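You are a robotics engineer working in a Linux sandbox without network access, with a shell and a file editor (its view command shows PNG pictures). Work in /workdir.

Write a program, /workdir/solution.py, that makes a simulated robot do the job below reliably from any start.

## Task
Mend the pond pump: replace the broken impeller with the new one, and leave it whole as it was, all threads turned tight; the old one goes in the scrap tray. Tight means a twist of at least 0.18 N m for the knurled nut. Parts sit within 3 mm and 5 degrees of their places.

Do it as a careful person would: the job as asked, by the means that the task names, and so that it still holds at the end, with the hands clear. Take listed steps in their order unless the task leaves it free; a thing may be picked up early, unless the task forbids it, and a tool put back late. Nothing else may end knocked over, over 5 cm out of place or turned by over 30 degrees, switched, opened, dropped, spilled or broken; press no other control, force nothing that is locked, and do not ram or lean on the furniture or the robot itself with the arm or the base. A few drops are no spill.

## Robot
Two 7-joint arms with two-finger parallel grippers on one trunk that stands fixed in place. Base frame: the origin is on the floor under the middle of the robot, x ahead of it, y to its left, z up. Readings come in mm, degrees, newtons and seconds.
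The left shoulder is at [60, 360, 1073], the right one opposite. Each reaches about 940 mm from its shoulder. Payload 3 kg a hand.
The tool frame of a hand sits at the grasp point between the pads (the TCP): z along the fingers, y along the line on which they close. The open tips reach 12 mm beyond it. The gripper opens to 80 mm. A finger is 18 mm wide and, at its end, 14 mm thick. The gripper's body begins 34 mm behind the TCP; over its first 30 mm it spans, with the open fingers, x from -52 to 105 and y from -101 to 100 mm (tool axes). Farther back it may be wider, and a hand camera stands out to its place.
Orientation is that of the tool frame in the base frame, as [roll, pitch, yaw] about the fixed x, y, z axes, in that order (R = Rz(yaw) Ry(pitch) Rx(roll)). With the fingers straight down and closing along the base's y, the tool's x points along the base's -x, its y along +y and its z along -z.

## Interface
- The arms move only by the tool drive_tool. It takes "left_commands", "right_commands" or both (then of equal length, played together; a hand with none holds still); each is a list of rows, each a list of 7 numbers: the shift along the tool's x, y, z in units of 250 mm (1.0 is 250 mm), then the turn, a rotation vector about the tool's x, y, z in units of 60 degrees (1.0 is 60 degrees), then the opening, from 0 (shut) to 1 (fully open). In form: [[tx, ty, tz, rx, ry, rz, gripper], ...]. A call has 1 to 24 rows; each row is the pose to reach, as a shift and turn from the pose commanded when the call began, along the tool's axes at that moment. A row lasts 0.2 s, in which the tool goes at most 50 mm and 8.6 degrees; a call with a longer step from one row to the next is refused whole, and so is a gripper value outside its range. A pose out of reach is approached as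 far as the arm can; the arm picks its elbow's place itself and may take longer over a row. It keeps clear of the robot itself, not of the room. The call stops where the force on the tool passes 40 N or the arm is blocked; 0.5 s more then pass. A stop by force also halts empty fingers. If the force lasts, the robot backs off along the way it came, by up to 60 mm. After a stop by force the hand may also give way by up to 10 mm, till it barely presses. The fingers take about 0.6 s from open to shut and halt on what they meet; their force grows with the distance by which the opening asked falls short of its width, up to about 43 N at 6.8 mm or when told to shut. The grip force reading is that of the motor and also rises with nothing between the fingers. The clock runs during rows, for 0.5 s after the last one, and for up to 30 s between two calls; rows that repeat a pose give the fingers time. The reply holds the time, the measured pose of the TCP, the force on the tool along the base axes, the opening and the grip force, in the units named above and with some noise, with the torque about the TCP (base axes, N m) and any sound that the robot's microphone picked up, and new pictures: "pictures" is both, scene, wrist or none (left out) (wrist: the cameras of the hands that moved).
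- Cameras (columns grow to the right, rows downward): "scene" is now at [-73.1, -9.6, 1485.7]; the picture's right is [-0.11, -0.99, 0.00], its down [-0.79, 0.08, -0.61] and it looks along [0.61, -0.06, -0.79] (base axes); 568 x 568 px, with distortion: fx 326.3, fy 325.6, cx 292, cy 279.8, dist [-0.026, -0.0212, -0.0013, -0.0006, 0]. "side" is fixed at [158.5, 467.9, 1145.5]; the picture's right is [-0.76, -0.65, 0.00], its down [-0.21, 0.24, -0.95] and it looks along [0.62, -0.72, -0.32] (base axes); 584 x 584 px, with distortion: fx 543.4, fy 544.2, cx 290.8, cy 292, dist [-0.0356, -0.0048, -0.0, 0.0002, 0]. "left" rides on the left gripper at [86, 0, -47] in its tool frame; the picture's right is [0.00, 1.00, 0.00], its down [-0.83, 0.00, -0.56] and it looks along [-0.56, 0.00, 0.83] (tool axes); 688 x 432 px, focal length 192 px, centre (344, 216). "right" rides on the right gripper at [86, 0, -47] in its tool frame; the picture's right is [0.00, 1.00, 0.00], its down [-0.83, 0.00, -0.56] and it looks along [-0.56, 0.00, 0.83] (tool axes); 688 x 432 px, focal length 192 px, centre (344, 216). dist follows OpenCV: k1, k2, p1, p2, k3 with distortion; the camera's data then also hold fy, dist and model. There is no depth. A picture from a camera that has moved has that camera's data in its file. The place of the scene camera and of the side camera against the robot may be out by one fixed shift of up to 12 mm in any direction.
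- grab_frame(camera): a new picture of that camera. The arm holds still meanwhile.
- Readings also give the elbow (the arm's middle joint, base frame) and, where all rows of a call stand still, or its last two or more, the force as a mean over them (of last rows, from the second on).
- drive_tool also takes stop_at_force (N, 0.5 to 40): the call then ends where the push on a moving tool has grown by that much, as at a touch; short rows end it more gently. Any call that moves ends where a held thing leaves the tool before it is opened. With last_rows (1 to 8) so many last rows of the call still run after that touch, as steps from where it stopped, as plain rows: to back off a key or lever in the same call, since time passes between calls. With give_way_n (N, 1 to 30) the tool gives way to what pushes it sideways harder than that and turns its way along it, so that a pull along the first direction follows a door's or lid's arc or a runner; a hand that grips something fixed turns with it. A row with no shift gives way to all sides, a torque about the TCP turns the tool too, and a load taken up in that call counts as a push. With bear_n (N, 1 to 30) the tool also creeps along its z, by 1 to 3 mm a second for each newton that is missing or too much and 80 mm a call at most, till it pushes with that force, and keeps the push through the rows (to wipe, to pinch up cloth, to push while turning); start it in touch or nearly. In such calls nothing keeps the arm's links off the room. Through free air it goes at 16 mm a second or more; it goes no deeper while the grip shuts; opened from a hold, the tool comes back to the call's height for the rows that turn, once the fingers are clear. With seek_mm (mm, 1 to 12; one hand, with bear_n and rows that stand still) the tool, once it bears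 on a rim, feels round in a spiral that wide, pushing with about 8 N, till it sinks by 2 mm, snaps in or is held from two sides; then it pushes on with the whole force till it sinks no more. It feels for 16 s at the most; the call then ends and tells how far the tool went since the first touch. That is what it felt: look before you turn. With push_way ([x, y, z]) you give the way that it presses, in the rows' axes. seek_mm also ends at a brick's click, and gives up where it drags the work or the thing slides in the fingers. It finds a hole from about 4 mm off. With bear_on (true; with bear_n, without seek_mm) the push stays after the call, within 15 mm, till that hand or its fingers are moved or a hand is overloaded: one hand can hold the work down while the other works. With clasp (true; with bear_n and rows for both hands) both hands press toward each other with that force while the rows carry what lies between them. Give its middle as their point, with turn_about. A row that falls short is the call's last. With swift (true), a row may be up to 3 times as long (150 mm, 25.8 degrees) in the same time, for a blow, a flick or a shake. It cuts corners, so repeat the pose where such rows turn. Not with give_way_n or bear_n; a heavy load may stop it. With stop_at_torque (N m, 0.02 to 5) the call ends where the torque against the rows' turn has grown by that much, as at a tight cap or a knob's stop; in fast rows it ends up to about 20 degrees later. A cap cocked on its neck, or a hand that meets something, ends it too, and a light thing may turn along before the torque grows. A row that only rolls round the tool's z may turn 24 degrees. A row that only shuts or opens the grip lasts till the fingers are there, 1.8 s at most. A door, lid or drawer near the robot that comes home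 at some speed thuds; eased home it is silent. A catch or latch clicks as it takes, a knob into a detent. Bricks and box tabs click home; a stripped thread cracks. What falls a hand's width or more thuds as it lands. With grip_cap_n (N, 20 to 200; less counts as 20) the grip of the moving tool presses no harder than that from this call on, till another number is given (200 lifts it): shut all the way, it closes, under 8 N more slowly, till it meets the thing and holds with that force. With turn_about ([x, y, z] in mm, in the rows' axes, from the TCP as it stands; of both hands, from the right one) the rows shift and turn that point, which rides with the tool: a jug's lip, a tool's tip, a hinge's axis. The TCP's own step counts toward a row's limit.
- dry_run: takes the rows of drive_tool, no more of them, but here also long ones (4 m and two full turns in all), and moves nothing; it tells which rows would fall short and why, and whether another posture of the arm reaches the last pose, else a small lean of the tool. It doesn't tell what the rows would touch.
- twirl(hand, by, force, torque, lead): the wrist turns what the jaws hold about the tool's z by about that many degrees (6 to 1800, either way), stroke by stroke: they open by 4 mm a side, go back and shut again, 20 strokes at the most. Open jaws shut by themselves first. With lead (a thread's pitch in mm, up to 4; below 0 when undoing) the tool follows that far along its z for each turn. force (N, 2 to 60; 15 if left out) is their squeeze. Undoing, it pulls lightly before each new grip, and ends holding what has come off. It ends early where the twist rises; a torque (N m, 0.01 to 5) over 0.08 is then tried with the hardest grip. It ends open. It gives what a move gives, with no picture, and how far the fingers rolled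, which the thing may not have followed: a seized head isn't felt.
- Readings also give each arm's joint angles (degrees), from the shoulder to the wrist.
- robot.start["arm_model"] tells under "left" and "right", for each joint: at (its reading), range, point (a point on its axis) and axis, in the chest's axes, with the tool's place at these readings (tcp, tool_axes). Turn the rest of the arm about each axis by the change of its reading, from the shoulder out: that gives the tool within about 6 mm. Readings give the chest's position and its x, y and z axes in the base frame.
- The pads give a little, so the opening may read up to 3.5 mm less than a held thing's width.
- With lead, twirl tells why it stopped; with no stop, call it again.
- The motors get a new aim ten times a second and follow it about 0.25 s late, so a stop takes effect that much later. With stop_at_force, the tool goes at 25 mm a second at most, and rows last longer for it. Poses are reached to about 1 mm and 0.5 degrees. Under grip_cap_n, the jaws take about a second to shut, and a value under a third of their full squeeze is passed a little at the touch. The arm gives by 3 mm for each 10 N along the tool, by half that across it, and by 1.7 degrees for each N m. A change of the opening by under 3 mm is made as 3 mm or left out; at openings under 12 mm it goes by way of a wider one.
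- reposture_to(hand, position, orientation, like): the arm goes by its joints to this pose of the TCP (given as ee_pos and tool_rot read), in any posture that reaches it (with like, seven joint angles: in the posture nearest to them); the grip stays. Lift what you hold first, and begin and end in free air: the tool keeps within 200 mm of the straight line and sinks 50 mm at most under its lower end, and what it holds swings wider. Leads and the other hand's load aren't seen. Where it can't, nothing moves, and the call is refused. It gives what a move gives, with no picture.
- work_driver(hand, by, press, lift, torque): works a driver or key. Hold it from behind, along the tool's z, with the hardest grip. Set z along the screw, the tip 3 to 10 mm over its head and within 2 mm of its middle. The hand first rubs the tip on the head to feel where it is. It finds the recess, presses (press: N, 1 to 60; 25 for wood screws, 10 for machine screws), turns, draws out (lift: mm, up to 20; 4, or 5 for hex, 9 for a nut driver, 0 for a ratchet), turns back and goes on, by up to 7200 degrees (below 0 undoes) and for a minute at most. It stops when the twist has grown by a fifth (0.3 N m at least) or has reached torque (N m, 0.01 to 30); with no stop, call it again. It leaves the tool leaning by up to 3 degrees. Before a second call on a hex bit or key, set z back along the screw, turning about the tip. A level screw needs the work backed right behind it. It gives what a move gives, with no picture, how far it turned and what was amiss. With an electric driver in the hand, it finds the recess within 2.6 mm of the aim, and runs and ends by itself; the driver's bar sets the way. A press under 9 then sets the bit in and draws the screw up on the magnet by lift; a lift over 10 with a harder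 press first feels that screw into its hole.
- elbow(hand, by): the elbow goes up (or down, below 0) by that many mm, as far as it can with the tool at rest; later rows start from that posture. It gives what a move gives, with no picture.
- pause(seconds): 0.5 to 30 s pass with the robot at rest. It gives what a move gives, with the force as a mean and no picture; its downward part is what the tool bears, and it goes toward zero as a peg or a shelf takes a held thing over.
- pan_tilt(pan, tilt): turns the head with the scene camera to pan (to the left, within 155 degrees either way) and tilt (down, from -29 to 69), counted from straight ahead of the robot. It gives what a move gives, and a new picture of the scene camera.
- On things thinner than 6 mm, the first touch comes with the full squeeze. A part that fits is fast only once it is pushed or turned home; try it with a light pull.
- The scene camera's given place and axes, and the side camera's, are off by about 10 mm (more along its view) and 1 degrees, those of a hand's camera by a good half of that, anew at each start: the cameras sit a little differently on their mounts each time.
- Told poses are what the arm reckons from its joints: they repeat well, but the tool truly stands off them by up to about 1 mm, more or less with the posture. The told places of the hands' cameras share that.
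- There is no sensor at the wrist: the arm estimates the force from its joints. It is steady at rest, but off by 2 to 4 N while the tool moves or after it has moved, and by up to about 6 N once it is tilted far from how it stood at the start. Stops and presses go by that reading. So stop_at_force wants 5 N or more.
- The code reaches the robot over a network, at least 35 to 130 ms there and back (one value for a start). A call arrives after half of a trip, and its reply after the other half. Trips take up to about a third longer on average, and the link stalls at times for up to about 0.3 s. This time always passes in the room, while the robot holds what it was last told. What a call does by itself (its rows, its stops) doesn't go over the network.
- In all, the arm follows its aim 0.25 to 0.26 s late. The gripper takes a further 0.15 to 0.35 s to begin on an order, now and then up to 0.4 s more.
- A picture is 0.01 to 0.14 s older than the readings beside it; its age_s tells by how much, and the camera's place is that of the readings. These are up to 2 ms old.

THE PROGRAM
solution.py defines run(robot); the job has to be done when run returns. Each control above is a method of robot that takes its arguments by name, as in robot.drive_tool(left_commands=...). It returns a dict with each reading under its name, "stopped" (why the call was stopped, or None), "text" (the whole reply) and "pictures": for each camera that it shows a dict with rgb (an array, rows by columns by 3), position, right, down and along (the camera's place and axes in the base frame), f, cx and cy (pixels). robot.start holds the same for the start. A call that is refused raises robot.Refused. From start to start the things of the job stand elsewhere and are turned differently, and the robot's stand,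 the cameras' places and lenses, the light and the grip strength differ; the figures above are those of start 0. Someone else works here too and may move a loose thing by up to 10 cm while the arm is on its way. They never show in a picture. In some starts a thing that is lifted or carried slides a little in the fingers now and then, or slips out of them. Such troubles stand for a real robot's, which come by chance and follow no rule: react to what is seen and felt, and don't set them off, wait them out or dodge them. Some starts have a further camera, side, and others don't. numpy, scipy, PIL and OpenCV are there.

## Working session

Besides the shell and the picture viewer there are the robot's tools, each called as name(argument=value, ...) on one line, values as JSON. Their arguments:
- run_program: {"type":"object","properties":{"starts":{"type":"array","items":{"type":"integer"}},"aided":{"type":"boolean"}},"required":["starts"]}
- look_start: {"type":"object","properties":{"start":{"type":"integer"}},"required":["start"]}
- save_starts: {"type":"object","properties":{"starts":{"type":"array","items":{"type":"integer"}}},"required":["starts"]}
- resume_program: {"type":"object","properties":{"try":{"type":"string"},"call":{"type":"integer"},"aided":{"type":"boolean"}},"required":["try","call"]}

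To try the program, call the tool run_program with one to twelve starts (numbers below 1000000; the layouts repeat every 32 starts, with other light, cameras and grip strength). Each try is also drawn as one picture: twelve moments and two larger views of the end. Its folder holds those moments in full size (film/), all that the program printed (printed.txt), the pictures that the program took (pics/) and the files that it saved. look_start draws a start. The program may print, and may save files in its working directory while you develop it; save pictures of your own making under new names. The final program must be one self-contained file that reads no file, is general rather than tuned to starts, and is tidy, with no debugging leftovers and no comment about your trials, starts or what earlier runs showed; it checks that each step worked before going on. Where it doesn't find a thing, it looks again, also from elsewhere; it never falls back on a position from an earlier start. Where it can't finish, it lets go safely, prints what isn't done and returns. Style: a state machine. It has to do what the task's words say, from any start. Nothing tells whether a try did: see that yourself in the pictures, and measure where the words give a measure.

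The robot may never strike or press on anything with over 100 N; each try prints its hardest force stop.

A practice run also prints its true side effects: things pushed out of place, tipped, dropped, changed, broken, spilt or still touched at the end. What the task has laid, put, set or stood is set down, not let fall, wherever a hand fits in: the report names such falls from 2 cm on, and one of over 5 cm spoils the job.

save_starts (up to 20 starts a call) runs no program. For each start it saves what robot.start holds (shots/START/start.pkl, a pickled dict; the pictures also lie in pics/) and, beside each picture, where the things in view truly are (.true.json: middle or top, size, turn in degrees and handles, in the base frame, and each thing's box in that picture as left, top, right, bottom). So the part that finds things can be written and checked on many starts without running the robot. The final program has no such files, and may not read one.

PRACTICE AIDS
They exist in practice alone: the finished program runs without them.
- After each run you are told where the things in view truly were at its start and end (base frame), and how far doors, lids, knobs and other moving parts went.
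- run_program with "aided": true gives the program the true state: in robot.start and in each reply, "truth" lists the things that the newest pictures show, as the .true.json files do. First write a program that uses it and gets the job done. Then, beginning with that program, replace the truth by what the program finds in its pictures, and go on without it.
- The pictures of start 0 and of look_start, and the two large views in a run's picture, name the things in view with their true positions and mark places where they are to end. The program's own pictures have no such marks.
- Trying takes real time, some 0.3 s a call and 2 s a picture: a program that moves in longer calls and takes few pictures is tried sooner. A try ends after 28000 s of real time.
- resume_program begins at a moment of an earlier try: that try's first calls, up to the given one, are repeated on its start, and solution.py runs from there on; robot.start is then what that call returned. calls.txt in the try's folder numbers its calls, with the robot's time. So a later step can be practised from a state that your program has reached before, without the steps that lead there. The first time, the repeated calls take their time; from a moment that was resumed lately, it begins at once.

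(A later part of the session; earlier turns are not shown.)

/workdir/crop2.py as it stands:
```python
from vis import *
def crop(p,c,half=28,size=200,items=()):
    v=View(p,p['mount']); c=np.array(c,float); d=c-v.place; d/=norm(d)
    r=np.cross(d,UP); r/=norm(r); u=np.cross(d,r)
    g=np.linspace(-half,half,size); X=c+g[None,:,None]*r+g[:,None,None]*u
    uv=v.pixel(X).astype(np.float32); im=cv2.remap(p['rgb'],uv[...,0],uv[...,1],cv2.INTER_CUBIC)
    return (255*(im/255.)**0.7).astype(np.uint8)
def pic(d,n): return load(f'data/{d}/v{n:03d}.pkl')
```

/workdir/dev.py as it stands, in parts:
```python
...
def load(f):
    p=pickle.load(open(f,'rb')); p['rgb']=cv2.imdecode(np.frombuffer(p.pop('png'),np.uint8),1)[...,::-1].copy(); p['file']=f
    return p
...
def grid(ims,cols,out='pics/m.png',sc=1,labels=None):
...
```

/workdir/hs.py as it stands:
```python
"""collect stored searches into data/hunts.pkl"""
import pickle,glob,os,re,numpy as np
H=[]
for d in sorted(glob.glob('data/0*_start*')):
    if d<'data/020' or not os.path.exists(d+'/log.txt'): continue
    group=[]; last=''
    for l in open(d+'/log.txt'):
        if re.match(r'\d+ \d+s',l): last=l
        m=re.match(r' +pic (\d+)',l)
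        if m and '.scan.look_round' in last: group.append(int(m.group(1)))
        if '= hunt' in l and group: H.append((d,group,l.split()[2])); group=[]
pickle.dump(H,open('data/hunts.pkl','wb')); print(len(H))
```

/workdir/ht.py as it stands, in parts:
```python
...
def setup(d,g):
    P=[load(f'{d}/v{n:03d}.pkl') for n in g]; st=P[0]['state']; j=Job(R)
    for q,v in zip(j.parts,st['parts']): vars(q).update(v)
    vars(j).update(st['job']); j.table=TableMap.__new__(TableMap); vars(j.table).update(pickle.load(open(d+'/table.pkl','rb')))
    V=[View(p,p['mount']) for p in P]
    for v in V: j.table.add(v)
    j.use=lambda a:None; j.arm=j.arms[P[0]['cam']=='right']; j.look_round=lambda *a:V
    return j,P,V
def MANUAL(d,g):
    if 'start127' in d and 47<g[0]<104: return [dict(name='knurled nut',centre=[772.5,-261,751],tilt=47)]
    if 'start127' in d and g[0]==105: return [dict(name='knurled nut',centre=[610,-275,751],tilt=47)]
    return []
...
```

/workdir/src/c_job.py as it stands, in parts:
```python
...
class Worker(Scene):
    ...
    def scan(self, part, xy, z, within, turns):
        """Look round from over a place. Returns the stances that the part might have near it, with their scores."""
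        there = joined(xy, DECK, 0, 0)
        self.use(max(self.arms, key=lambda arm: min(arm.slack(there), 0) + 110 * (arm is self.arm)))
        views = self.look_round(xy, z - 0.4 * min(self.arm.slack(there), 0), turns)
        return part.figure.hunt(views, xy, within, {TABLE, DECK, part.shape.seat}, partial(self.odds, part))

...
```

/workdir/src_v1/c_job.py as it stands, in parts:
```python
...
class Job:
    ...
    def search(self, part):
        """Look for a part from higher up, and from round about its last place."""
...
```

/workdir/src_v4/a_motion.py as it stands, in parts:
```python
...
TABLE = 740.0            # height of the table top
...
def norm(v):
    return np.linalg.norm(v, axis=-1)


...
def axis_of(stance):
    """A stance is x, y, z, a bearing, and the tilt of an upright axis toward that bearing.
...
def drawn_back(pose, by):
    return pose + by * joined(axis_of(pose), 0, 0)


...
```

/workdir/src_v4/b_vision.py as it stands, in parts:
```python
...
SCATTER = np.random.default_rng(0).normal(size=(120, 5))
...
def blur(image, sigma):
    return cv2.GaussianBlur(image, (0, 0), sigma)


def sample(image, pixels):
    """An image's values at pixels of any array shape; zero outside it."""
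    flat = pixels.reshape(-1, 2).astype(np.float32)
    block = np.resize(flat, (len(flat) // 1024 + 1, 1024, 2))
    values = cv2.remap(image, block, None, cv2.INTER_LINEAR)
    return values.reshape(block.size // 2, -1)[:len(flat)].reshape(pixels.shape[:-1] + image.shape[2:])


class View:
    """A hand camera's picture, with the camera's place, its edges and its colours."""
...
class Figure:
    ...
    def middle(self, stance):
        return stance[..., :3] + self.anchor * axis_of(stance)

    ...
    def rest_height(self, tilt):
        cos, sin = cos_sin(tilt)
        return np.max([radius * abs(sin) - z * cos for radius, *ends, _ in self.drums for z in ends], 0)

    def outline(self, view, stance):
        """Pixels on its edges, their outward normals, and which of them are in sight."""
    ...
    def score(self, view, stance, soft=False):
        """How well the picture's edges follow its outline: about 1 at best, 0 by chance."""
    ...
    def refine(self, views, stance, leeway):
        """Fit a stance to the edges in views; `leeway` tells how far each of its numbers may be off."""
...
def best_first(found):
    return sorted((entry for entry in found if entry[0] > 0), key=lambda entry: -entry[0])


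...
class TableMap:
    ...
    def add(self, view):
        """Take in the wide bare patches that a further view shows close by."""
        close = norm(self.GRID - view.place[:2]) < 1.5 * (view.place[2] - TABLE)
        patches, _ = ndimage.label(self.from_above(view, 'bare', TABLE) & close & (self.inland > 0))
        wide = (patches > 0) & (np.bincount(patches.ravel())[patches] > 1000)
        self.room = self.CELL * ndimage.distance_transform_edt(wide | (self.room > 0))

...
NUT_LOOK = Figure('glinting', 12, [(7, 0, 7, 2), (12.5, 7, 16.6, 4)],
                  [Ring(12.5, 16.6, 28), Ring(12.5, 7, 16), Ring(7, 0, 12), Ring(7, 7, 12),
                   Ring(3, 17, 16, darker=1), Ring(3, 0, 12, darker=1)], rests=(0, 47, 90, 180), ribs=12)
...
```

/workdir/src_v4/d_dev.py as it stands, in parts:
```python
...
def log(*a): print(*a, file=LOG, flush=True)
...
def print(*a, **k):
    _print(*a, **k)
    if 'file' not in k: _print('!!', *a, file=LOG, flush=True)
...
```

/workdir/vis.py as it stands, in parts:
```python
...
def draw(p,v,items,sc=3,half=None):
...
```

```bash
cd /workdir && python3 - <<'E'
import glob,re
n=0
for f in sorted(glob.glob('data/0*_start*/log.txt')):
    L=open(f).read().splitlines()
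    if len(L)<300: continue
    n+=1
    for i,l in enumerate(L):
        if l.startswith('!!') and 'slipped' in l and not any('INJECT drop' in x for x in L[i-2:i]):
            name=re.search(r': the (.*) slipped',l).group(1)
            nxt=[x for x in L[i:i+40] if '= locate' in x]
            print(f[5:-8],name,'|',' '.join(L[i-1].split()[:9])[:110],'|',' '.join(nxt[0].split())[-45:] if nxt else '')
print(n)
E
```

```text
014_start22 knurled nut | 282 490s r nuts_on.show_to_pump.travel [632. 60. 870. -53.7 0. | 
014_start3 strainer cage | 21 35s r cage_off.put.travel [ 688.3 -444. 921. -7.6 | 
014_start7 strainer cage | 19 33s r cage_off [757. -34. 891. 25.1 0. | 
014_start7 knurled nut | 97 164s r nuts_off.put.travel [615.9 155.9 870. 42.9 0. | 
016_start22 new impeller | 216 450s l new_in.install.set_aside.put.bring_over.travel [ 773.5 116.7 820.4 -195.1 |  new impeller table [822.4 148.2 740. 0. 0. ]
017_start36 pump cover | 165 338s l cover_off.put.bring_over.travel [695.5 316.3 860.3 -44.1 0.1] | te pump cover table [697.5 338.3 740. 0. 0. ]
017_start37 new impeller | 197 411s l new_in.install.bring_over.travel [ 707.8 559.4 845.3 -135.1 | new impeller table [709.6 604.8 752.1 0. 0. ]
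017_start37 knurled nut | 320 654s l nuts_on.install.bring_over.travel [651.5 320.1 856.6 69.8 0. | e knurled nut table [615.8 342.5 740. 0. 0. ]
017_start40 knurled nut | 176 366s r nuts_off.put.bring_over.travel [ 673.6 -193.5 840.4 -28.3 | ed nut table [ 670.8 -164.9 744.9 169.1 45. ]
020_start40 knurled nut | 465 1024s r nuts_on.install.bring_over.travel._play [ 658.5 -357.2 773.6 150.6 | te knurled nut table [ 670. -354. 740. 0. 0.]
021_start74 strainer cage | 24 64s l cage_off.pick._lift.lift.rise._play [ 683.8 40. 915.6 -120.1 |  strainer cage pump [683.8 40.2 803.3 0. 0. ]
021_start74 knurled nut | 459 1163s l nuts_on.install.bring_over.travel._play [670.4 -17.5 854.8 -75.1 -0. | ed nut table [ 634.6 -17.1 745.1 -166.4 46.4]
021_start81 knurled nut | 346 711s l nuts_on.install.bring_over.travel._play [672.7 171.3 855.9 -53.1 0.2] | led nut table [ 665.3 207.5 740.8 -145.1 7. ]
021_start81 strainer cage | 564 1259s l cage_on.install.bring_over.travel._play [811.4 315.5 853.4 15.1 -0.1] |  strainer cage table [806.4 353. 740. 0. 0. ]
021_start83 knurled nut | 366 868s l nuts_on.install.bring_over.travel._play [701.2 163.9 854.7 -58.2 0.1] | nurled nut table [715.3 245.5 756.6 0. 180. ]
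022_start106 new impeller | 209 465s l new_in.install.bring_over.travel [ 697.8 107.6 882.9 -134.8 |  new impeller table [705.2 147.1 740. 0. 0. ]
022_start119 strainer cage | 452 909s l cage_on.install.bring_over.travel [ 795.4 409.5 855.5 -120.2 | strainer cage table [807.3 453.4 740. 0. 0. ]
022_start127 knurled nut | 248 531s r nuts_on.install.bring_over.travel [ 758. -221.3 830. 71.6 | 
023_start1014 knurled nut | 404 859s r nuts_on.install.bring_over.travel [ 692.1 -324.3 768.7 91.4 | knurled nut table [ 691.3 -385.2 740. 0. 0. ]
024_start130 knurled nut | 81 198s l nuts_off.put.bring_over.travel._play [717.6 271. 852.3 -34.4 0. | urled nut table [774.3 285.4 744.9 49.9 44.8]
024_start131 strainer cage | 36 112s r cage_off.put.bring_over.travel._play [ 757. -160.7 920.6 15.2 | er cage table [ 786.1 -266.6 769.8 107.8 0. ]
024_start74 broken impeller | 183 448s l old_out.put.bring_over.travel._play [ 571.3 154.8 820. -128.1 | impeller table [572.2 114.6 750.2 -19.5 70.8]
87
```

```bash
cd /workdir && cat vis.py && python3 - <<'E'
from crop2 import *
ims=[crop(pic('024_start130',n),[809,415,753],size=260) for n in (58,59,60,61,62)]
ims+=[crop(pic('024_start131',n),[786,-265,783],half=120,size=260) for n in (21,22,23,24,25)]
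grid(ims,5)
E
```

```text
from dev import *
import time,os
exec(open('src/a_motion.py').read()); exec(open('src/b_vision.py').read())
def draw(p,v,items,sc=3,half=None):
    im=cv2.resize((255*(p['rgb']/255.)**0.7).astype(np.uint8),None,fx=sc,fy=sc,interpolation=cv2.INTER_CUBIC); A=[]
    for f,s in items:
        px,n,seen=f.outline(v,s); A.append(px)
        for q in px[seen]: cv2.circle(im,tuple(np.round((q+.5)*sc-.5).astype(int).tolist()),1,(255,255,0),-1)
    if half==0: return im
    A=np.concatenate(A); c=(A.max(0)+A.min(0))/2*sc; h=int((half or np.ptp(A,axis=0).max()/2+10)*sc)
    return cv2.resize(cv2.getRectSubPix(im,(2*h,2*h),tuple(c.tolist())),(300,300),interpolation=cv2.INTER_AREA)
```

View /workdir/pics/m.png

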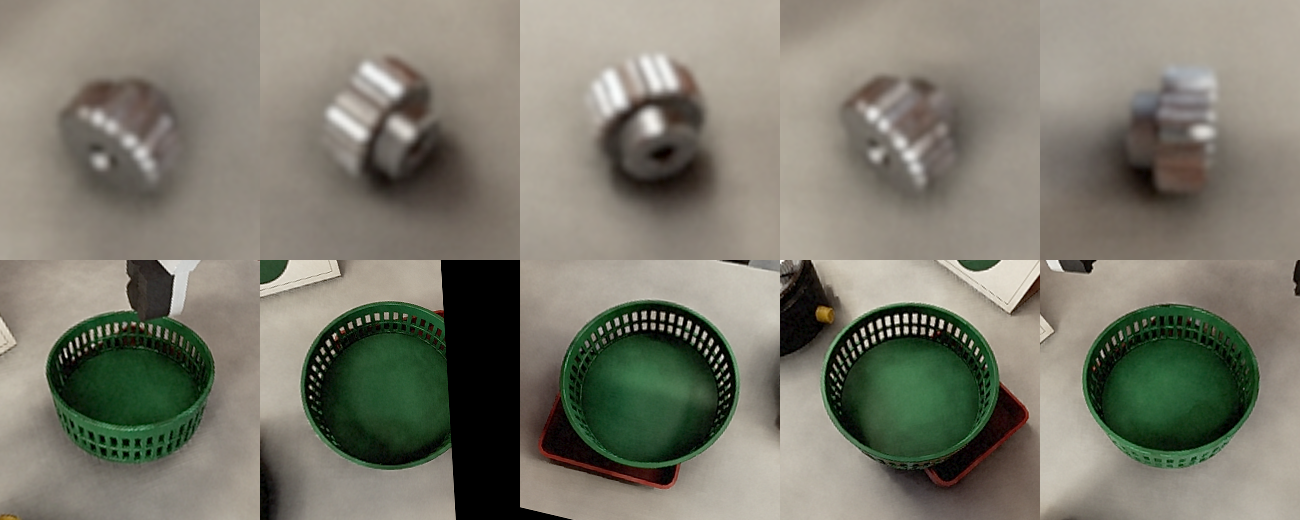

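```bash
cd /workdir && cat > /tmp/a.py <<'E'
import sys; sys.path.insert(0,'.')
from ht import *
j,P,V=setup('data/024_start130',[60,61,62])
f=NUT_LOOK; R_=[]
for turn in range(0,360,15):
    s=np.array([809,415,752.5,turn,90.]); s=drawn_back(s,-8.5)
    s=f.refine(V,s,(2,2,2,8,8)); sc=[float(f.score(v,s)) for v in V]; R_.append((np.mean(sc),s,sc,[float(f.score(v,s,True)) for v in V]))
R_.sort(key=lambda r:-r[0])
for r in R_[:5]: print(round(r[0],2),r[1],np.round(r[2],2).tolist(),np.round(r[3],2).tolist(),f.middle(r[1]))
w=np.array([815.7,419.3,738.5,237,37.6]); print([round(float(f.score(v,w)),2) for v in V],[round(float(f.score(v,w,True)),2) for v in V],f.middle(w))
grid([draw(p,v,[(f,s)],sc=6,half=26) for s in (R_[0][1],w) for p,v in zip(P,V)],3)
E
python3 /tmp/a.py
```

```text
0.43 [810.5 407.2 754.2 100.2  87.1] [0.64, 0.36, 0.29] [0.51, 0.34, 0.22] [808.4 419.  754.8]
0.42 [810.7 407.2 754.  101.   86.5] [0.64, 0.38, 0.25] [0.51, 0.34, 0.2] [808.4 419.  754.8]
0.42 [810.  407.5 753.5  97.7  85.1] [0.6, 0.32, 0.33] [0.5, 0.31, 0.24] [808.4 419.3 754.6]
0.32 [808.8 421.3 754.2 276.1  77.6] [0.61, 0.24, 0.13] [0.54, 0.19, 0.1] [810.  409.6 756.7]
0.32 [812.4 422.4 750.4 266.7  97.9] [0.53, 0.2, 0.22] [0.46, 0.18, 0.19] [811.7 410.5 748.8]
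[0.8, 0.39, 0.41] [0.7, 0.33, 0.33] [811.7 413.2 748. ]
```

View /workdir/pics/m.png

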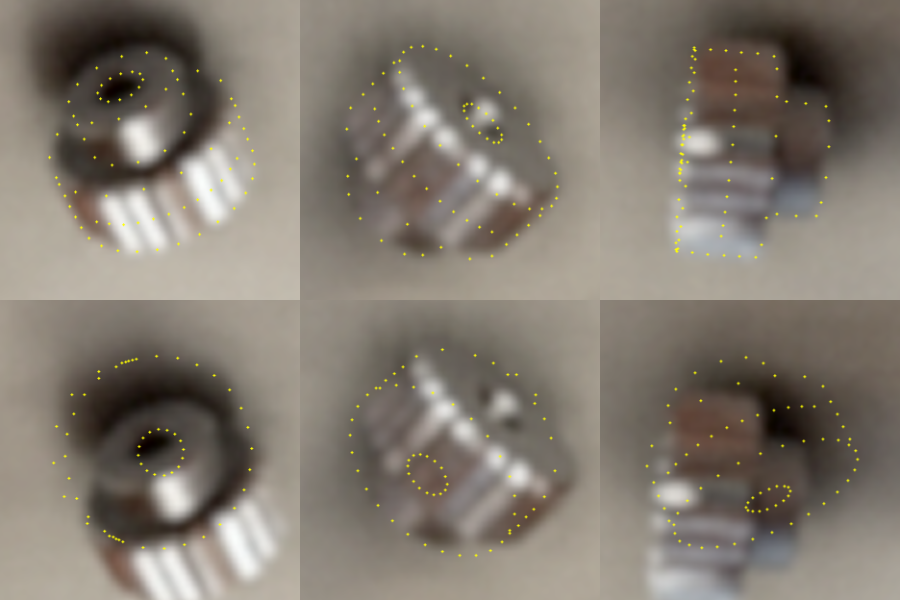

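```bash
cd /workdir && python3 hs.py && cat > /tmp/a.py <<'E'
import sys; sys.path.insert(0,'.')
from ht import *
H=pickle.load(open('data/hunts.pkl','rb'))
from collections import Counter
print(Counter((d[5:8],t,len(g)) for d,g,t in H))
seen=set();out=[]
for d,g,t in H:
    if d in seen or len(g)!=3: continue
    seen.add(d); p=load(f'{d}/v{g[0]:03d}.pkl'); out.append(f'{d[5:]}:{View(p,p["mount"]).grain:.4f}')
print(' '.join(out))
E
python3 /tmp/a.py
```

```text
760
Counter({('021', 'brown', 3): 105, ('024', 'glinting', 3): 70, ('021', 'glinting', 3): 48, ('020', 'glinting', 3): 47, ('021', 'brown', 2): 45, ('021', 'glinting', 2): 44, ('024', 'glinting', 2): 42, ('020', 'glinting', 2): 36, ('024', 'blue', 3): 32, ('020', 'blue', 3): 30, ('021', 'blue', 3): 24, ('020', 'blue', 2): 21, ('022', 'blue', 3): 21, ('024', 'blue', 2): 21, ('021', 'blue', 2): 17, ('023', 'blue', 3): 17, ('022', 'blue', 2): 12, ('022', 'glinting', 2): 12, ('022', 'glinting', 3): 12, ('023', 'blue', 2): 12, ('024', 'brown', 3): 11, ('020', 'brown', 3): 10, ('024', 'brown', 2): 9, ('020', 'brown', 2): 7, ('021', 'green', 3): 7, ('021', 'green', 2): 5, ('024', 'green', 3): 5, ('020', 'dark', 3): 4, ('021', 'dark', 3): 4, ('024', 'green', 2): 4, ('024', 'dark', 3): 4, ('023', 'glinting', 3): 3, ('020', 'dark', 2): 2, ('020', 'green', 2): 2, ('020', 'green', 3): 2, ('021', 'dark', 2): 2, ('023', 'glinting', 2): 2, ('023', 'brown', 3): 2, ('024', 'dark', 2): 2, ('022', 'brown', 2): 1, ('022', 'brown', 3): 1, ('022', 'green', 2): 1, ('022', 'green', 3): 1, ('023', 'brown', 2): 1})
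020_start13:0.0091 020_start25:0.0080 020_start33:0.0080 020_start37:0.0066 020_start39:0.0046 020_start40:0.0043 020_start43:0.0064 020_start46:0.0053 020_start51:0.0073 020_start53:0.0083 020_start58:0.0075 020_start62:0.0059 021_start66:0.0101 021_start72:0.0049 021_start74:0.0049 021_start75:0.0042 021_start76:0.0081 021_start78:0.0058 021_start81:0.0098 021_start82:0.0073 021_start83:0.0055 021_start84:0.0036 021_start86:0.0058 021_start91:0.0060 022_start105:0.0034 022_start106:0.0058 022_start114:0.0054 022_start116:0.0088 022_start117:0.0105 022_start119:0.0047 022_start120:0.0051 022_start124:0.0061 022_start125:0.0080 022_start127:0.0066 022_start99:0.0044 023_start1000:0.0048 023_start1001:0.0051 023_start1004:0.0101 023_start1007:0.0097 023_start1009:0.0088 023_start1011:0.0097 023_start1014:0.0073 023_start1017:0.0066 023_start1019:0.0045 023_start1022:0.0066 023_start1024:0.0081 023_start1025:0.0068 024_start130:0.0061 024_start131:0.0084 024_start133:0.0040 024_start134:0.0054 024_start138:0.0046 024_start141:0.0068 024_start143:0.0044 024_start151:0.0042 024_start156:0.0058 024_start74:0.0051 024_start82:0.0071 024_start84:0.0037
```

```bash
cd /workdir && for d in 151 74 82 138; do echo "=== $d"; grep '^!!\|INJECT drop\|= examine\|= locate\|pic [0-9]* .*nut\|pic [0-9]* .*new imp' data/024_start$d/log.txt | sed 's/  */ /g; s/\[ /[/g; s/ \]/]/g; s/; parts board[^;]*//; s/; scrap tray[^;]*//; s/pump housing[^;]*; //; s/knurled //g' | cut -c1-150 | tail -n +6 | head -70; done
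```

```text
=== 151
 pic 19 nut [746, 364, 748] y-177 t0; nut [698, 206, 824] y-72 t0
 pic 21 nut [618, 84, 748] y-65 t0
INJECT drop nut [778.4 216.8 871.2 -101.3 0.]
!! Trying to undo the nuts: the nut slipped out of the fingers.
 pic 23 pump cover [747, 196, 826] y-72 t0; nut [784, 219, 829] y95 t90
 = examine nut False lost [778.4 216.8 740. 0. 0.]
 = examine nut False lost [778.4 216.8 740. 0. 0.]
 = examine nut False lost [778.4 216.8 740. 0. 0.]
 = examine nut False lost [778.4 216.8 740. 0. 0.]
 = examine nut False lost [778.4 216.8 740. 0. 0.]
 = examine nut False lost [778.4 216.8 740. 0. 0.]
 = examine nut False lost [778.4 216.8 740. 0. 0.]
 = examine nut False lost [778.4 216.8 740. 0. 0.]
 = examine nut False lost [778.4 216.8 740. 0. 0.]
 = examine nut False lost [778.4 216.8 740. 0. 0.]
 = examine nut False lost [778.4 216.8 740. 0. 0.]
 = examine nut False lost [778.4 216.8 740. 0. 0.]
!! Trying to undo the nuts: the nut is not to be found.
 = examine nut False lost [778.4 216.8 740. 0. 0.]
 = examine nut False lost [778.4 216.8 740. 0. 0.]
 = examine nut False lost [778.4 216.8 740. 0. 0.]
 = examine nut False lost [778.4 216.8 740. 0. 0.]
 = examine nut False lost [778.4 216.8 740. 0. 0.]
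 = examine nut False lost [778.4 216.8 740. 0. 0.]
 = examine nut False lost [778.4 216.8 740. 0. 0.]
 = examine nut False lost [778.4 216.8 740. 0. 0.]
 = examine nut False lost [778.4 216.8 740. 0. 0.]
 = examine nut False lost [778.4 216.8 740. 0. 0.]
 = examine nut False lost [778.4 216.8 740. 0. 0.]
 = examine nut False lost [778.4 216.8 740. 0. 0.]
!! Trying to undo the nuts: the nut is not to be found.
 = examine nut False lost [778.4 216.8 740. 0. 0.]
 = examine nut False lost [778.4 216.8 740. 0. 0.]
 = examine nut False lost [778.4 216.8 740. 0. 0.]
 = examine nut False lost [778.4 216.8 740. 0. 0.]
 = examine nut False lost [778.4 216.8 740. 0. 0.]
 = examine nut False lost [778.4 216.8 740. 0. 0.]
 = examine nut False lost [778.4 216.8 740. 0. 0.]
 = examine nut True table [775.6 218. 830.2 5. 91.8]
 = locate nut table [775.6 218. 830.2 5. 91.8]
!! Trying to undo the nuts: the hand met something beside the nut.
!! Trying to undo the nuts: the hand met something beside the nut.
!! Trying to undo the nuts: the hand met something beside the nut.
 pic 166 nut [541, 687, 753] y126 t90
 = examine nut True table [534. 681.5 752.5 36.2 89.8]
 pic 178 new impeller [748, 196, 796] y-4 t0
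 pic 186 pump cover [749, 196, 826] y-72 t0; nut [782, 234, 830] y151 t0
 pic 187 nut [782, 234, 824] y125 t0
INJECT drop nut [648.6 130.2 839. -5.2 -0.2]
!! Trying to turn the nuts tight: the nut slipped out of the fingers.
 pic 191 nut [639, 119, 748] y-82 t0
 = examine nut True table [639.4 119.5 740. 0. 0.]
 = locate nut table [639.4 119.5 740. 0. 0.]
 pic 197 nut [674, 45, 748] y-82 t0
 = examine nut True table [673.9 45.2 740. 0. 0.]
 pic 204 nut [698, 207, 830] y-139 t0
 pic 205 new impeller [747, 197, 796] y-4 t0; pump cover [748, 197, 826] y-72 t0; nut [697, 207, 824] y-163 t0
 pic 206 nut [569, 348, 753] y118 t90
 pic 207 nut [781, 234, 824] y125 t0
 = examine nut True table [561.4 343.5 752.9 29.6 91.5]
 pic 210 nut [593, 293, 748] y74 t0
 = examine nut True table [592.6 293.9 740. 0. 0.]
 pic 217 nut [763, 148, 830] y75 t0
 pic 218 new impeller [747, 196, 796] y-4 t0; nut [763, 148, 824] y52 t0
INJECT drop strainer cage [697.1 460.5 854.2 -105. 0.1]
!! Trying to press the cage on: the strainer cage slipped out of the fingers.
 = examine strainer cage True table [690.4 467.8 740. 0. 0.]
 = locate strainer cage table [690.4 467.8 740. 0. 0.]
!! The pump is mended.
=== 74
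 pic 19 nut [677, -9, 824] y-98 t0; nut [794, 172, 748] y158 t0; broken impeller [684, 41, 796] y-98 t0
INJECT drop nut [642.6 184.7 794.2 -68.3 -0.2]
!! Trying to undo the nuts: the nut slipped out of the fingers.
 pic 21 pump cover [683, 41, 826] y-98 t0; nut [676, -9, 824] y-98 t0; nut [641, 170, 748] y180 t0
 = examine nut True table [641. 170.4 740. 0. 0.]
 = locate nut table [641. 170.4 740. 0. 0.]
!! Trying to put the broken impeller in the tray: the broken impeller slipped out of the fingers.
 pic 30 nut [802, 236, 748] y104 t0; nut [643, 174, 748] y-180 t0; broken impeller [603, 104, 761] y44 t71
 = examine broken impeller True table [572.2 114.6 750.2 -19.5 70.8]
 = locate broken impeller table [572.2 114.6 750.2 -19.5 70.8]
INJECT drop broken impeller [575.3 206.4 764.6 145.6 16.1]
!! Trying to put the broken impeller in the tray: the broken impeller slipped out of the fingers.
 = examine broken impeller True table [547.8 207.5 750.5 -24.2 71.2]
 = locate broken impeller table [547.8 207.5 750.5 -24.2 71.2]
INJECT drop new impeller [719.4 203.3 845.8 -135. -0.2]
!! Trying to seat the new impeller: the new impeller slipped out of the fingers.
 pic 53 new impeller [753, 234, 763] y-53 t90; nut [830, 237, 751] y-8 t49
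 = examine new impeller True table [724.9 213.6 764.3 36.5 92.]
 = locate new impeller table [724.9 213.6 764.3 36.5 92.]
 pic 59 new impeller [829, 354, 761] y71 t71; bottle of descaler [1114, 551, 840] y-90 t0
 = examine new impeller True table [861.7 357.9 749.4 -172.3 69.7]
 pic 63 new impeller [811, 349, 774] y131 t0
 = examine new impeller True table [810.6 349.2 740. 0. 0.]
 pic 70 new impeller [683, 42, 796] y131 t0
 pic 78 new impeller [684, 42, 796] y131 t0; nut [731, 60, 830] y157 t0
 pic 79 nut [731, 60, 824] y133 t0
!! Trying to turn the nuts tight: the hand met something beside the nut.
!! Trying to turn the nuts tight: the hand met something beside the nut.
!! Trying to turn the nuts tight: the hand met something beside the nut.
!! Trying to turn the nuts tight: the hand met something beside the nut.
 pic 85 nut [570, 196, 748] y-180 t0
 = examine nut True table [569.2 196.4 740. 0. 0.]
 pic 92 nut [644, 74, 830] y180 t0
 pic 93 pump cover [683, 42, 826] y-99 t0; nut [730, 61, 824] y133 t0; nut [643, 74, 824] y158 t0
!! Trying to turn the nuts tight: the nut is not where it was.
 = examine nut True table [832.3 243.2 745. -112.7 46.1]
 = locate nut table [832.3 243.2 745. -112.7 46.1]
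 pic 105 nut [809, 277, 748] y27 t0
 = examine nut True table [808.5 277.6 740. 0. 0.]
!! Trying to turn the nuts tight: the fingers missed the nut.
 pic 112 nut [862, 234, 748] y26 t0
 = examine nut True table [862. 234.5 740. 0. 0.]
 = locate nut table [862. 234.5 740. 0. 0.]
 pic 118 nut [635, -123, 748] y86 t0
 = examine nut True table [634.6 -122.8 740. 0. 0.]
 pic 126 nut [675, -8, 830] y89 t0
 pic 127 nut [675, -9, 824] y65 t0; nut [730, 60, 824] y133 t0
!! The pump is mended.
=== 82
 pic 21 nut [717, 9, 824] y-80 t0; nut [635, 212, 748] y-120 t0
 pic 23 pump cover [707, 59, 826] y-80 t0; nut [716, 9, 824] y-80 t0; nut [585, -60, 748] y-72 t0; broken impeller [707, 59, 796] y-80 t0
 pic 27 nut [666, 268, 748] y176 t0; broken impeller [658, -99, 774] y-80 t0
INJECT drop broken impeller [749.3 -204.4 846.2 9.4 -0.1]
!! Trying to put the broken impeller in the tray: the broken impeller slipped out of the fingers.
 = examine broken impeller True tray [741.6 -194.8 743.3 0. 0.]
 = locate broken impeller tray [741.6 -194.8 743.3 0. 0.]
INJECT drop new impeller [709.5 128.5 883.6 -134.9 -0.2]
!! Trying to seat the new impeller: the new impeller slipped out of the fingers.
 pic 43 new impeller [702, 160, 765] y-178 t129
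 = examine new impeller True table [696.9 186. 788. -79.5 129.5]
 = locate new impeller table [696.9 186. 788. -79.5 129.5]
!! Trying to seat the new impeller: the new impeller is not where it was.
 = examine new impeller True table [696.1 186.4 786.6 -77.7 127.8]
 = locate new impeller table [696.1 186.4 786.6 -77.7 127.8]
!! Trying to seat the new impeller: the hand met something beside the new impeller.
!! Trying to seat the new impeller: the new impeller is not where it was.
 = examine new impeller True table [696.1 186.4 786.5 -77.9 127.7]
 = locate new impeller table [696.1 186.4 786.5 -77.9 127.7]
!! Trying to seat the new impeller: the hand met something beside the new impeller.
 pic 63 new impeller [705, 157, 765] y-176 t128
 pic 65 new impeller [559, -130, 765] y124 t128
 = examine new impeller True table [578.9 -111.8 787.4 -137.9 128.7]
 pic 69 new impeller [618, -147, 761] y76 t70
 = examine new impeller True table [648.1 -156.8 749.3 162. 69.]
 pic 73 new impeller [626, -132, 774] y-37 t0
 = examine new impeller True table [625.7 -132.1 740. 0. 0.]
 pic 80 new impeller [707, 59, 796] y-37 t0
INJECT drop nut [704.4 137.1 849.1 1.8 -0.1]
!! Trying to turn the nuts tight: the nut slipped out of the fingers.
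 pic 88 nut [686, 180, 748] y132 t180
 = examine nut True table [685.3 180.6 756.6 0. 180.]
 = locate nut table [685.3 180.6 756.6 0. 180.]
 pic 94 nut [733, 368, 748] y49 t0
 = examine nut True table [732.7 367.9 740. 0. 0.]
 pic 101 nut [746, 91, 830] y49 t0
 pic 102 new impeller [707, 59, 796] y-36 t0; nut [746, 92, 824] y25 t0
 pic 105 nut [577, -125, 748] y-72 t0
!! Trying to turn the nuts tight: the nut is not where it was.
 = examine nut True table [576.4 -124.9 740. 0. 0.]
 = locate nut table [576.4 -124.9 740. 0. 0.]
 pic 115 new impeller [707, 60, 796] y-37 t0; pump cover [706, 60, 826] y-81 t0; nut [659, 77, 830] y-74 t0
 pic 116 new impeller [706, 60, 796] y-37 t0; nut [745, 92, 824] y25 t0; nut [658, 77, 824] y-96 t0
 pic 120 pump cover [705, 60, 826] y-81 t0; nut [714, 9, 830] y175 t0; nut [745, 92, 824] y24 t0; nut [658, 78, 824] y-96 t0
 pic 121 pump cover [705, 59, 826] y-81 t0; nut [713, 9, 824] y151 t0; nut [745, 91, 824] y24 t0
 pic 123 new impeller [760, 35, 796] y-30 t0; pump cover [760, 35, 826] y-74 t0; nut [774, -15, 824] y159 t0; nut [795, 71, 824] y31 t0; nut [710, 47,
!! The pump is mended.
=== 138
 pic 21 nut [651, 283, 748] y-172 t0
INJECT drop broken impeller [613.9 159.6 869.4 -68.8 -0.3]
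!! Trying to put the broken impeller in the tray: the broken impeller slipped out of the fingers.
 pic 25 nut [794, 236, 748] y-165 t0; broken impeller [621, 144, 774] y-98 t0
 = examine broken impeller True table [621.4 143.8 740. 0. 0.]
 = locate broken impeller table [621.4 143.8 740. 0. 0.]
INJECT drop new impeller [709.6 157.2 884.6 -135. 0.1]
!! Trying to seat the new impeller: the new impeller slipped out of the fingers.
 pic 42 new impeller [726, 136, 761] y-139 t70
 = examine new impeller True table [712.2 165.5 749.3 -66. 67.9]
 = locate new impeller table [712.2 165.5 749.3 -66. 67.9]
 pic 48 new impeller [746, 542, 761] y34 t70; bottle of descaler [1114, 551, 840] y-90 t0; blue coupler [787, 993, 768] y-90 t0
 = examine new impeller True table [747. 509.7 749.3 91.4 68.9]
 pic 52 new impeller [818, 347, 774] y30 t0
 = examine new impeller True table [818.4 347.7 740. 0. 0.]
 pic 59 new impeller [684, 40, 796] y30 t0
 pic 67 new impeller [684, 41, 796] y31 t0; nut [731, 60, 830] y158 t0
 pic 68 new impeller [685, 41, 796] y30 t0; nut [732, 60, 824] y134 t0
 pic 72 pump cover [684, 41, 826] y-99 t0; nut [644, 73, 830] y-172 t0
 pic 73 new impeller [685, 42, 796] y29 t0; pump cover [684, 42, 826] y-99 t0; nut [732, 60, 824] y133 t0; nut [645, 74, 824] y163 t0
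INJECT drop nut [761.9 170. 817.2 -135.8 0.]
!! Trying to turn the nuts tight: the nut slipped out of the fingers.
 pic 77 nut [768, 183, 748] y-158 t0
 = examine nut True table [768.5 183.9 740. 0. 0.]
 = locate nut table [768.5 183.9 740. 0. 0.]
!! Trying to turn the nuts tight: the hand met something beside the nut.
!! Trying to turn the nuts tight: the hand met something beside the nut.
 pic 85 nut [586, 260, 748] y-158 t0
 = examine nut True table [585.9 260.2 740. 0. 0.]
 pic 92 pump cover [685, 42, 826] y-99 t0; nut [677, -9, 830] y-157 t0; nut [645, 74, 824] y164 t0
 pic 93 nut [676, -9, 824] y179 t0; nut [732, 59, 824] y133 t0; nut [645, 74, 824] y163 t0
!! The pump is mended.
```

```bash
cd /workdir && cat > nd.py <<'E'
"""candidate stances (right and wrong) of the stored close searches"""
from ht import *
def one(d,g,tint):
    try:
        j,P,V=setup(d,g); part=[q for q in j.parts if q.where=='lost' and q.figure.tint==tint][0]
    except Exception as e: return None
    xy=np.array(P[0]['read'][P[0]['cam']+'_ee_pos'][:2]); f=part.figure
    T=[t for p in P for t in p['truth'] or MANUAL(d,g) if t['name']==part.name and all(norm(np.array(t['centre'][:2])-q.xy)>8 for q in j.parts if q.where!='lost' and q.name==part.name)]
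    T=min([t for t in T if norm(np.array(t['centre'][:2])-xy)<100],key=lambda t:norm(np.array(t['centre'][:2])-xy),default=None)
    if not T and not P[0]['truth']: return None
    if T and norm(np.array(T['centre'][:2])-xy)>45: xy=np.array(T['centre'][:2])+5
    F=j.scan(part,xy,800,60,()); true=[]
    if T:
        for turn in range(0,360,20 if T['tilt']%180 else 360):
            s=drawn_back(np.array([*T['centre'],turn,T['tilt']],float),-part.shape.height/2)
            s=f.refine(V,s,(1.5,1.5,1,10,3 if T['tilt']%180 else 0)); true.append((np.mean([f.score(v,s) for v in V]),s))
    return dict(d=d,g=g,tint=tint,T=T,F=F,true=best_first(true)[:3],h=part.shape.height)
if __name__=='__main__':
    from multiprocessing import Pool
    cv2.setNumThreads(1)
    H=[h for h in pickle.load(open('data/hunts.pkl','rb')) if len(h[1])==3 and h[2]=='glinting']
    with Pool(2) as pool: R=[r for r in pool.starmap(one,H,1) if r]
    pickle.dump(R,open('data/nutcands.pkl','wb')); print(len(R))
E
(OMP_NUM_THREADS=1 python3 nd.py > /tmp/nd.txt 2>&1 &) ; sleep 570; cat /tmp/nd.txt
```

```text
(no output)
```

```bash
cd /workdir && for i in $(seq 57); do [ -s /tmp/nd.txt ] && break; sleep 10; done; cat /tmp/nd.txt
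```

```text
165
```

```bash
cd /workdir && cat > nv.py <<'E'
"""margins of right over wrong stances under variants of the edge measure"""
from ht import *
from collections import Counter
R=pickle.load(open('data/nutcands.pkl','rb')); cnt=Counter(); C=[]
for r in R:
    key=(r['d'],str(np.round(np.array(r['T']['centre'])/6)) if r['T'] else None); cnt[key]+=1
    if cnt[key]<=(3 if r['T'] else 12): C.append(r)
def build(v,floor=0,hp=0,hs=3,ns=1.5,gk=2.5,hp2=0):
    down,right=np.gradient(np.sqrt(v.rgb+0.15),axis=(0,1))
    if hp: down,right=down-hp*blur(down,hs),right-hp*blur(right,hs)
    xx,yy,xy=[(a*b).mean(2) for a,b in ((right,right),(down,down),(right,down))]
    grain=np.hypot(gk*np.sqrt(np.percentile(xx+yy,35)),floor)
    st=(blur(xx+yy,ns) if ns else xx+yy)+grain**2
    v.edges=np.dstack([(xx-yy)/st,2*xy/st,right.mean(2)/np.sqrt(st),down.mean(2)/np.sqrt(st)]).astype(np.float32); v.soft_edges=blur(v.edges,1.3)
def agg(f,V,s):
    sc=sorted(float(f.score(v,s)) for v in V); return np.mean(sc+sc[1:])
def right(r,s):
    T=r['T']
    return bool(T) and norm(s[:3]+r['h']/2*axis_of(s)-T['centre'])<4.5 and (abs(np.degrees(np.arccos(axis_of(s)[2]))-T['tilt'])<12)
def one(r,variants):
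    P=[load(f"{r['d']}/v{n:03d}.pkl") for n in r['g']]; V=[View(p,p['mount']) for p in P]; out=[]
    for kw in variants:
        kw=dict(kw); f=eval(kw.pop('f','NUT_LOOK'))
        for v in V: build(v,**kw)
        def best(s):
            t=s+0.4*SCATTER*(1,1,1,5,5 if s[4]%180 else 0); t[0]=s
            sc=np.sort([f.score(v,t) for v in V],0); return ((2*sc.sum(0)-sc[0])/5).max()
        S=[s for _,s in r['F']+r['true'] if s[2]-f.rest_height(s[4])>TABLE-3]
        out.append((max([best(s) for s in S if right(r,s)],default=0),max([best(s) for s in S if not right(r,s)],default=0)))
    return out
if __name__=='__main__':
    from multiprocessing import Pool
    cv2.setNumThreads(1); variants=eval(sys.argv[1])
    with Pool(2) as pool: O=np.array(pool.starmap(one,[(r,variants) for r in C],1))
    has=np.array([bool(r['T']) for r in C])&(O[:,0,0]>0); no=np.array([not r['T'] for r in C]); print(has.sum(),no.sum())
    f2=lambda a:' '.join(f'{100*x:.0f}' for x in a)
    for k,kw in enumerate(variants):
        t,w=O[has,k].T; print(kw,'\n   margin',f2(np.sort(t-w)[:12]),'| true',f2(np.sort(t)[:12]),'med',f2([np.median(t)]),'| false',f2(np.sort(O[no,k,1])[::-1][:6]))
    if len(sys.argv)>2:
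        for r,o in sorted(zip(C,O),key=lambda e:e[1][0,0]):
            if r['T'] and (o[0,0]<0.64 or o[0,0]-o[0,1]<0.05): print(r['d'][5:],r['g'][0],r['T']['centre'],r['T']['tilt'],' / '.join(f2(x) for x in o))
E
time OMP_NUM_THREADS=1 python3 nv.py "[{},dict(floor=0.01),dict(floor=0.02),dict(hp=1),dict(hp=0.7),dict(hp=1,hs=2),dict(ns=0.7),dict(ns=0),dict(ns=0,floor=0.015),dict(ns=0.7,hp=0.7),dict(ns=0,hp=1,floor=0.005)]" 1
```

```text
104 30
{} 
   margin -2 -1 3 3 4 5 6 6 7 7 8 8 | true 40 43 47 47 48 48 55 55 57 59 60 60 med 79 | false 52 51 50 50 50 49
{'floor': 0.01} 
   margin -1 -1 5 5 6 6 7 7 8 8 8 8 | true 39 42 45 45 46 47 54 54 56 59 59 59 med 77 | false 50 49 49 48 47 47
{'floor': 0.02} 
   margin -1 0 5 5 6 7 7 7 7 8 8 8 | true 36 40 40 41 42 44 51 51 54 56 56 57 med 74 | false 48 47 47 47 46 45
{'hp': 1} 
   margin 3 4 4 6 7 8 8 9 9 9 10 10 | true 39 39 43 43 45 47 54 54 55 55 56 57 med 77 | false 54 53 52 50 46 46
{'hp': 0.7} 
   margin 1 2 5 6 8 8 8 9 9 10 11 11 | true 40 41 45 45 48 49 55 55 56 57 58 59 med 79 | false 50 50 48 47 46 45
{'hp': 1, 'hs': 2} 
   margin 3 3 7 8 8 9 9 10 10 10 10 11 | true 36 38 43 43 45 45 50 51 51 52 53 54 med 74 | false 60 58 56 56 55 51
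{'ns': 0.7} 
   margin -3 -0 3 3 4 5 5 6 8 8 8 8 | true 41 43 48 48 48 49 56 56 56 58 59 60 med 76 | false 53 51 50 49 48 48
{'ns': 0} 
   margin -6 -0 2 2 3 3 4 4 5 5 6 6 | true 42 44 46 48 49 50 54 55 57 57 58 58 med 74 | false 58 57 56 56 54 52
{'ns': 0, 'floor': 0.015} 
   margin -5 0 2 4 4 5 6 6 6 6 6 6 | true 37 40 40 41 42 44 50 51 51 51 53 54 med 68 | false 52 50 50 49 48 48
{'ns': 0.7, 'hp': 0.7} 
   margin -0 3 6 7 7 8 8 8 9 9 10 10 | true 40 41 46 46 47 48 54 55 56 56 56 59 med 76 | false 56 54 54 51 50 46
{'ns': 0, 'hp': 1, 'floor': 0.005} 
   margin 1 1 3 3 4 5 5 6 6 6 6 7 | true 38 39 40 40 43 44 50 51 51 52 53 54 med 70 | false 59 57 56 55 52 51
024_start151 28 [784.0, 219.0, 829.0] 90 40 35 / 39 32 / 36 29 / 39 30 / 40 32 / 38 31 / 41 38 / 42 39 / 37 28 / 40 31 / 39 28
020_start53 21 [716.0, 238.0, 829.0] 90 43 44 / 42 43 / 40 40 / 39 35 / 41 39 / 36 33 / 43 43 / 44 44 / 41 40 / 41 38 / 38 34
024_start130 60 [809.0, 415.0, 753.0] 90 47 43 / 45 40 / 41 34 / 45 39 / 48 40 / 45 37 / 48 44 / 46 44 / 40 36 / 48 38 / 43 35
024_start130 70 [809.0, 415.0, 753.0] 90 47 44 / 45 39 / 40 35 / 43 36 / 45 39 / 43 34 / 48 43 / 48 43 / 40 34 / 46 38 / 40 34
024_start130 65 [809.0, 415.0, 753.0] 90 48 42 / 46 40 / 42 36 / 43 38 / 45 41 / 43 34 / 49 41 / 49 42 / 42 36 / 46 40 / 40 37
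024_start151 36 [784.0, 219.0, 829.0] 90 48 43 / 47 39 / 44 36 / 47 36 / 49 38 / 45 35 / 48 45 / 50 48 / 44 37 / 47 38 / 44 34
024_start151 166 [541.0, 687.0, 753.0] 90 55 35 / 54 31 / 51 29 / 54 33 / 55 33 / 52 31 / 56 36 / 57 37 / 50 27 / 55 33 / 51 31
024_start151 46 [784.0, 219.0, 829.0] 90 55 47 / 54 45 / 51 43 / 54 45 / 55 46 / 54 43 / 56 48 / 59 52 / 51 43 / 54 46 / 53 43
020_start39 58 [728.0, -246.0, 754.0] 134 57 44 / 56 43 / 54 42 / 55 41 / 56 42 / 51 39 / 56 44 / 54 46 / 51 41 / 56 41 / 52 40
020_start39 95 [728.0, -246.0, 754.0] 134 59 46 / 59 45 / 57 43 / 55 41 / 57 43 / 50 38 / 58 45 / 57 46 / 53 43 / 56 41 / 51 37
022_start127 91 [772.5, -261, 751] 47 60 41 / 59 41 / 57 39 / 59 37 / 60 40 / 56 34 / 60 41 / 60 41 / 56 37 / 59 38 / 56 37
024_start74 99 [830.0, 237.0, 751.0] 49 60 49 / 59 47 / 56 43 / 57 40 / 59 44 / 53 38 / 61 50 / 62 50 / 56 43 / 59 43 / 55 41
022_start127 94 [772.5, -261, 751] 47 61 45 / 60 44 / 58 41 / 62 42 / 63 43 / 62 40 / 60 44 / 59 43 / 55 39 / 61 41 / 57 39
021_start82 73 [712.0, 140.0, 751.0] 49 61 44 / 60 41 / 56 37 / 62 36 / 63 39 / 61 33 / 59 42 / 55 43 / 51 37 / 61 38 / 55 33
021_start74 115 [629.0, -19.0, 751.0] 50 62 41 / 61 39 / 60 36 / 58 41 / 60 42 / 60 41 / 63 39 / 62 42 / 58 38 / 60 41 / 54 43
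020_start39 139 [728.0, -246.0, 754.0] 134 62 42 / 61 41 / 59 40 / 56 44 / 58 43 / 51 40 / 60 39 / 58 41 / 54 39 / 56 42 / 50 43
020_start25 51 [686.0, 417.0, 748.0] 0 62 42 / 62 42 / 61 40 / 60 45 / 62 44 / 58 44 / 61 44 / 60 46 / 58 42 / 59 48 / 55 47
020_start39 162 [653.0, -283.0, 748.0] 180 62 54 / 61 53 / 59 52 / 66 52 / 65 53 / 61 49 / 61 53 / 58 54 / 55 51 / 64 51 / 60 51
024_start151 206 [569.0, 348.0, 753.0] 90 63 41 / 61 40 / 57 37 / 60 40 / 63 40 / 58 39 / 62 39 / 62 39 / 56 33 / 61 42 / 56 37
021_start74 110 [629.0, -19.0, 751.0] 50 63 40 / 63 38 / 62 35 / 59 43 / 61 42 / 60 41 / 65 38 / 63 38 / 60 35 / 61 43 / 54 42
024_start130 32 [825.0, 231.0, 748.0] 180 66 68 / 65 66 / 61 62 / 74 71 / 72 70 / 73 70 / 69 71 / 69 75 / 61 65 / 74 75 / 73 72
real	4m36.432s
user	8m51.769s
sys	0m3.080s
```

```bash
cd /workdir && cat > /tmp/a.py <<'E'
import sys; sys.path.insert(0,'.')
from nv import *
f=NUT_LOOK
names=['top','low','foot','neck','hole','hole0','nfl','kfl','rib']; sizes=[28,16,12,12,16,12,4,8,12]; G=np.repeat(np.arange(9),sizes)
def votes(v,s):
    px,n,seen=f.outline(v,s); e=sample(v.edges,px); x,y=n.T
    vo=np.where(f.darker,f.darker*(e[:,2]*x+e[:,3]*y),e[:,0]*(x*x-y*y)+e[:,1]*2*x*y).clip(-1,1); return vo,seen
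def show(r,s,tag):
    P=[load(f"{r['d']}/v{n:03d}.pkl") for n in r['g']]; V=[View(p,p['mount']) for p in P]
    for v in V: build(v,hp=0.7)
    vs=[votes(v,s) for v in V]; vo=np.concatenate([a for a,b in vs]); se=np.concatenate([b for a,b in vs]); g=np.tile(G,3)
    print(f"{tag} {r['d'][5:]:13s}{r['g'][0]:4d} t{s[4]:4.0f} {agg(f,V,s):.2f} "+' '.join(f"{names[k]} {100*vo[se&(g==k)].mean():3.0f}/{(se&(g==k)).sum():2d}" if (se&(g==k)).any() else f'{names[k]}    -  ' for k in range(9)))
    return [cv2.resize(draw(p,v,[(f,s)],sc=5,half=26),(150,150)) for p,v in zip(P,V)]
T=[];F=[]
for r in C:
    S=[(c,s) for c,s in r['F']+r['true'] if s[2]-f.rest_height(s[4])>TABLE-3]
    a=[e for e in S if right(r,e[1])]
    if a: T.append((*max(a,key=lambda e:e[0]),r))
    if not r['T'] and S: F.append((*S[0],r))
T.sort(key=lambda e:e[0]); F.sort(key=lambda e:-e[0]); ims=[]
for c,s,r in T[:9]: ims+=show(r,s,'T')
for c,s,r in T[40:100:15]: show(r,s,'T')
for c,s,r in F[:9]: ims+=show(r,s,'F')
grid(ims,9)
E
python3 /tmp/a.py
```

```text
T 024_start151   28 t  87 0.37 top  60/53 low  41/16 foot  77/12 neck    -   hole  -6/32 hole0    -   nfl  -4/ 8 kfl  66/16 rib  74/24
T 020_start53    21 t  89 0.41 top  48/56 low  22/32 foot  32/24 neck  44/12 hole -12/16 hole0  60/12 nfl -19/10 kfl  65/24 rib  64/24
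T 024_start151   36 t  89 0.47 top  66/51 low  35/16 foot  83/12 neck    -   hole   1/16 hole0    -   nfl  15/ 8 kfl  69/16 rib  67/24
T 024_start130   60 t  86 0.46 top  44/70 low  50/28 foot  50/24 neck  64/ 6 hole  -3/32 hole0  93/12 nfl  16/ 8 kfl  57/24 rib  51/36
T 024_start130   65 t  86 0.43 top  37/70 low  59/28 foot  59/24 neck  53/ 6 hole   1/32 hole0  66/12 nfl  -5/ 8 kfl  63/24 rib  45/36
T 024_start130   70 t  88 0.30 top  36/56 low  24/32 foot -10/28 neck  13/12 hole  65/16 hole0  22/24 nfl  32/ 8 kfl  42/24 rib  -7/24
T 024_start151   46 t  92 0.55 top  77/40 low  17/21 foot  38/16 neck  23/10 hole  99/16 hole0   6/12 nfl  17/ 6 kfl  70/16 rib  62/19
T 020_start39    95 t 143 0.49 top  39/40 low  41/40 foot  55/36 neck  64/18 hole    -   hole0  48/36 nfl  47/12 kfl  27/24 rib -37/12
T 020_start39    58 t 137 0.55 top  31/40 low  75/40 foot  54/36 neck  39/18 hole    -   hole0  52/36 nfl  47/12 kfl  62/24 rib -70/12
T 020_start51    67 t   0 0.81 top  83/84 low  52/24 foot    -   neck    -   hole  98/48 hole0    -   nfl    -   kfl  45/24 rib    -  
T 024_start138   79 t   0 0.75 top  67/84 low  64/24 foot    -   neck    -   hole  98/48 hole0    -   nfl    -   kfl  60/24 rib    -  
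T 021_start91    82 t   0 0.81 top  79/84 low  71/24 foot    -   neck    -   hole  97/48 hole0    -   nfl    -   kfl  61/24 rib    -  
T 021_start75    23 t   0 0.85 top  91/84 low  46/24 foot    -   neck    -   hole  99/48 hole0    -   nfl    -   kfl  62/24 rib    -  
F 021_start82   139 t  13 0.49 top  68/84 low  28/24 foot 100/ 2 neck    -   hole  15/48 hole0    -   nfl    -   kfl  48/24 rib    -  
F 021_start82    90 t  10 0.50 top  70/84 low  26/24 foot    -   neck    -   hole  17/48 hole0    -   nfl    -   kfl  60/24 rib    -  
F 020_start39   131 t  29 0.46 top  42/84 low  59/20 foot  67/ 6 neck    -   hole  39/48 hole0    -   nfl    -   kfl  40/24 rib    -  
F 020_start39    90 t  18 0.42 top  62/84 low  37/22 foot 100/ 2 neck    -   hole   1/48 hole0    -   nfl    -   kfl  51/24 rib    -  
F 024_start151   88 t  42 0.34 top  33/84 low  59/22 foot  56/10 neck    -   hole   6/48 hole0    -   nfl    -   kfl  50/24 rib -36/12
F 021_start82    66 t   8 0.43 top  70/84 low  28/24 foot    -   neck    -   hole  -1/48 hole0    -   nfl    -   kfl  36/24 rib    -  
F 021_start82   109 t   3 0.41 top  45/84 low  33/24 foot    -   neck    -   hole  32/48 hole0    -   nfl    -   kfl  37/24 rib    -  
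F 024_start151   33 t  41 0.32 top  34/84 low  41/22 foot  58/10 neck    -   hole   9/48 hole0    -   nfl    -   kfl  44/24 rib -27/12
F 024_start151   62 t  85 0.31 top  36/56 low  68/32 foot  52/24 neck  87/12 hole   3/16 hole0  11/12 nfl -48/ 8 kfl   7/24 rib -18/36
```

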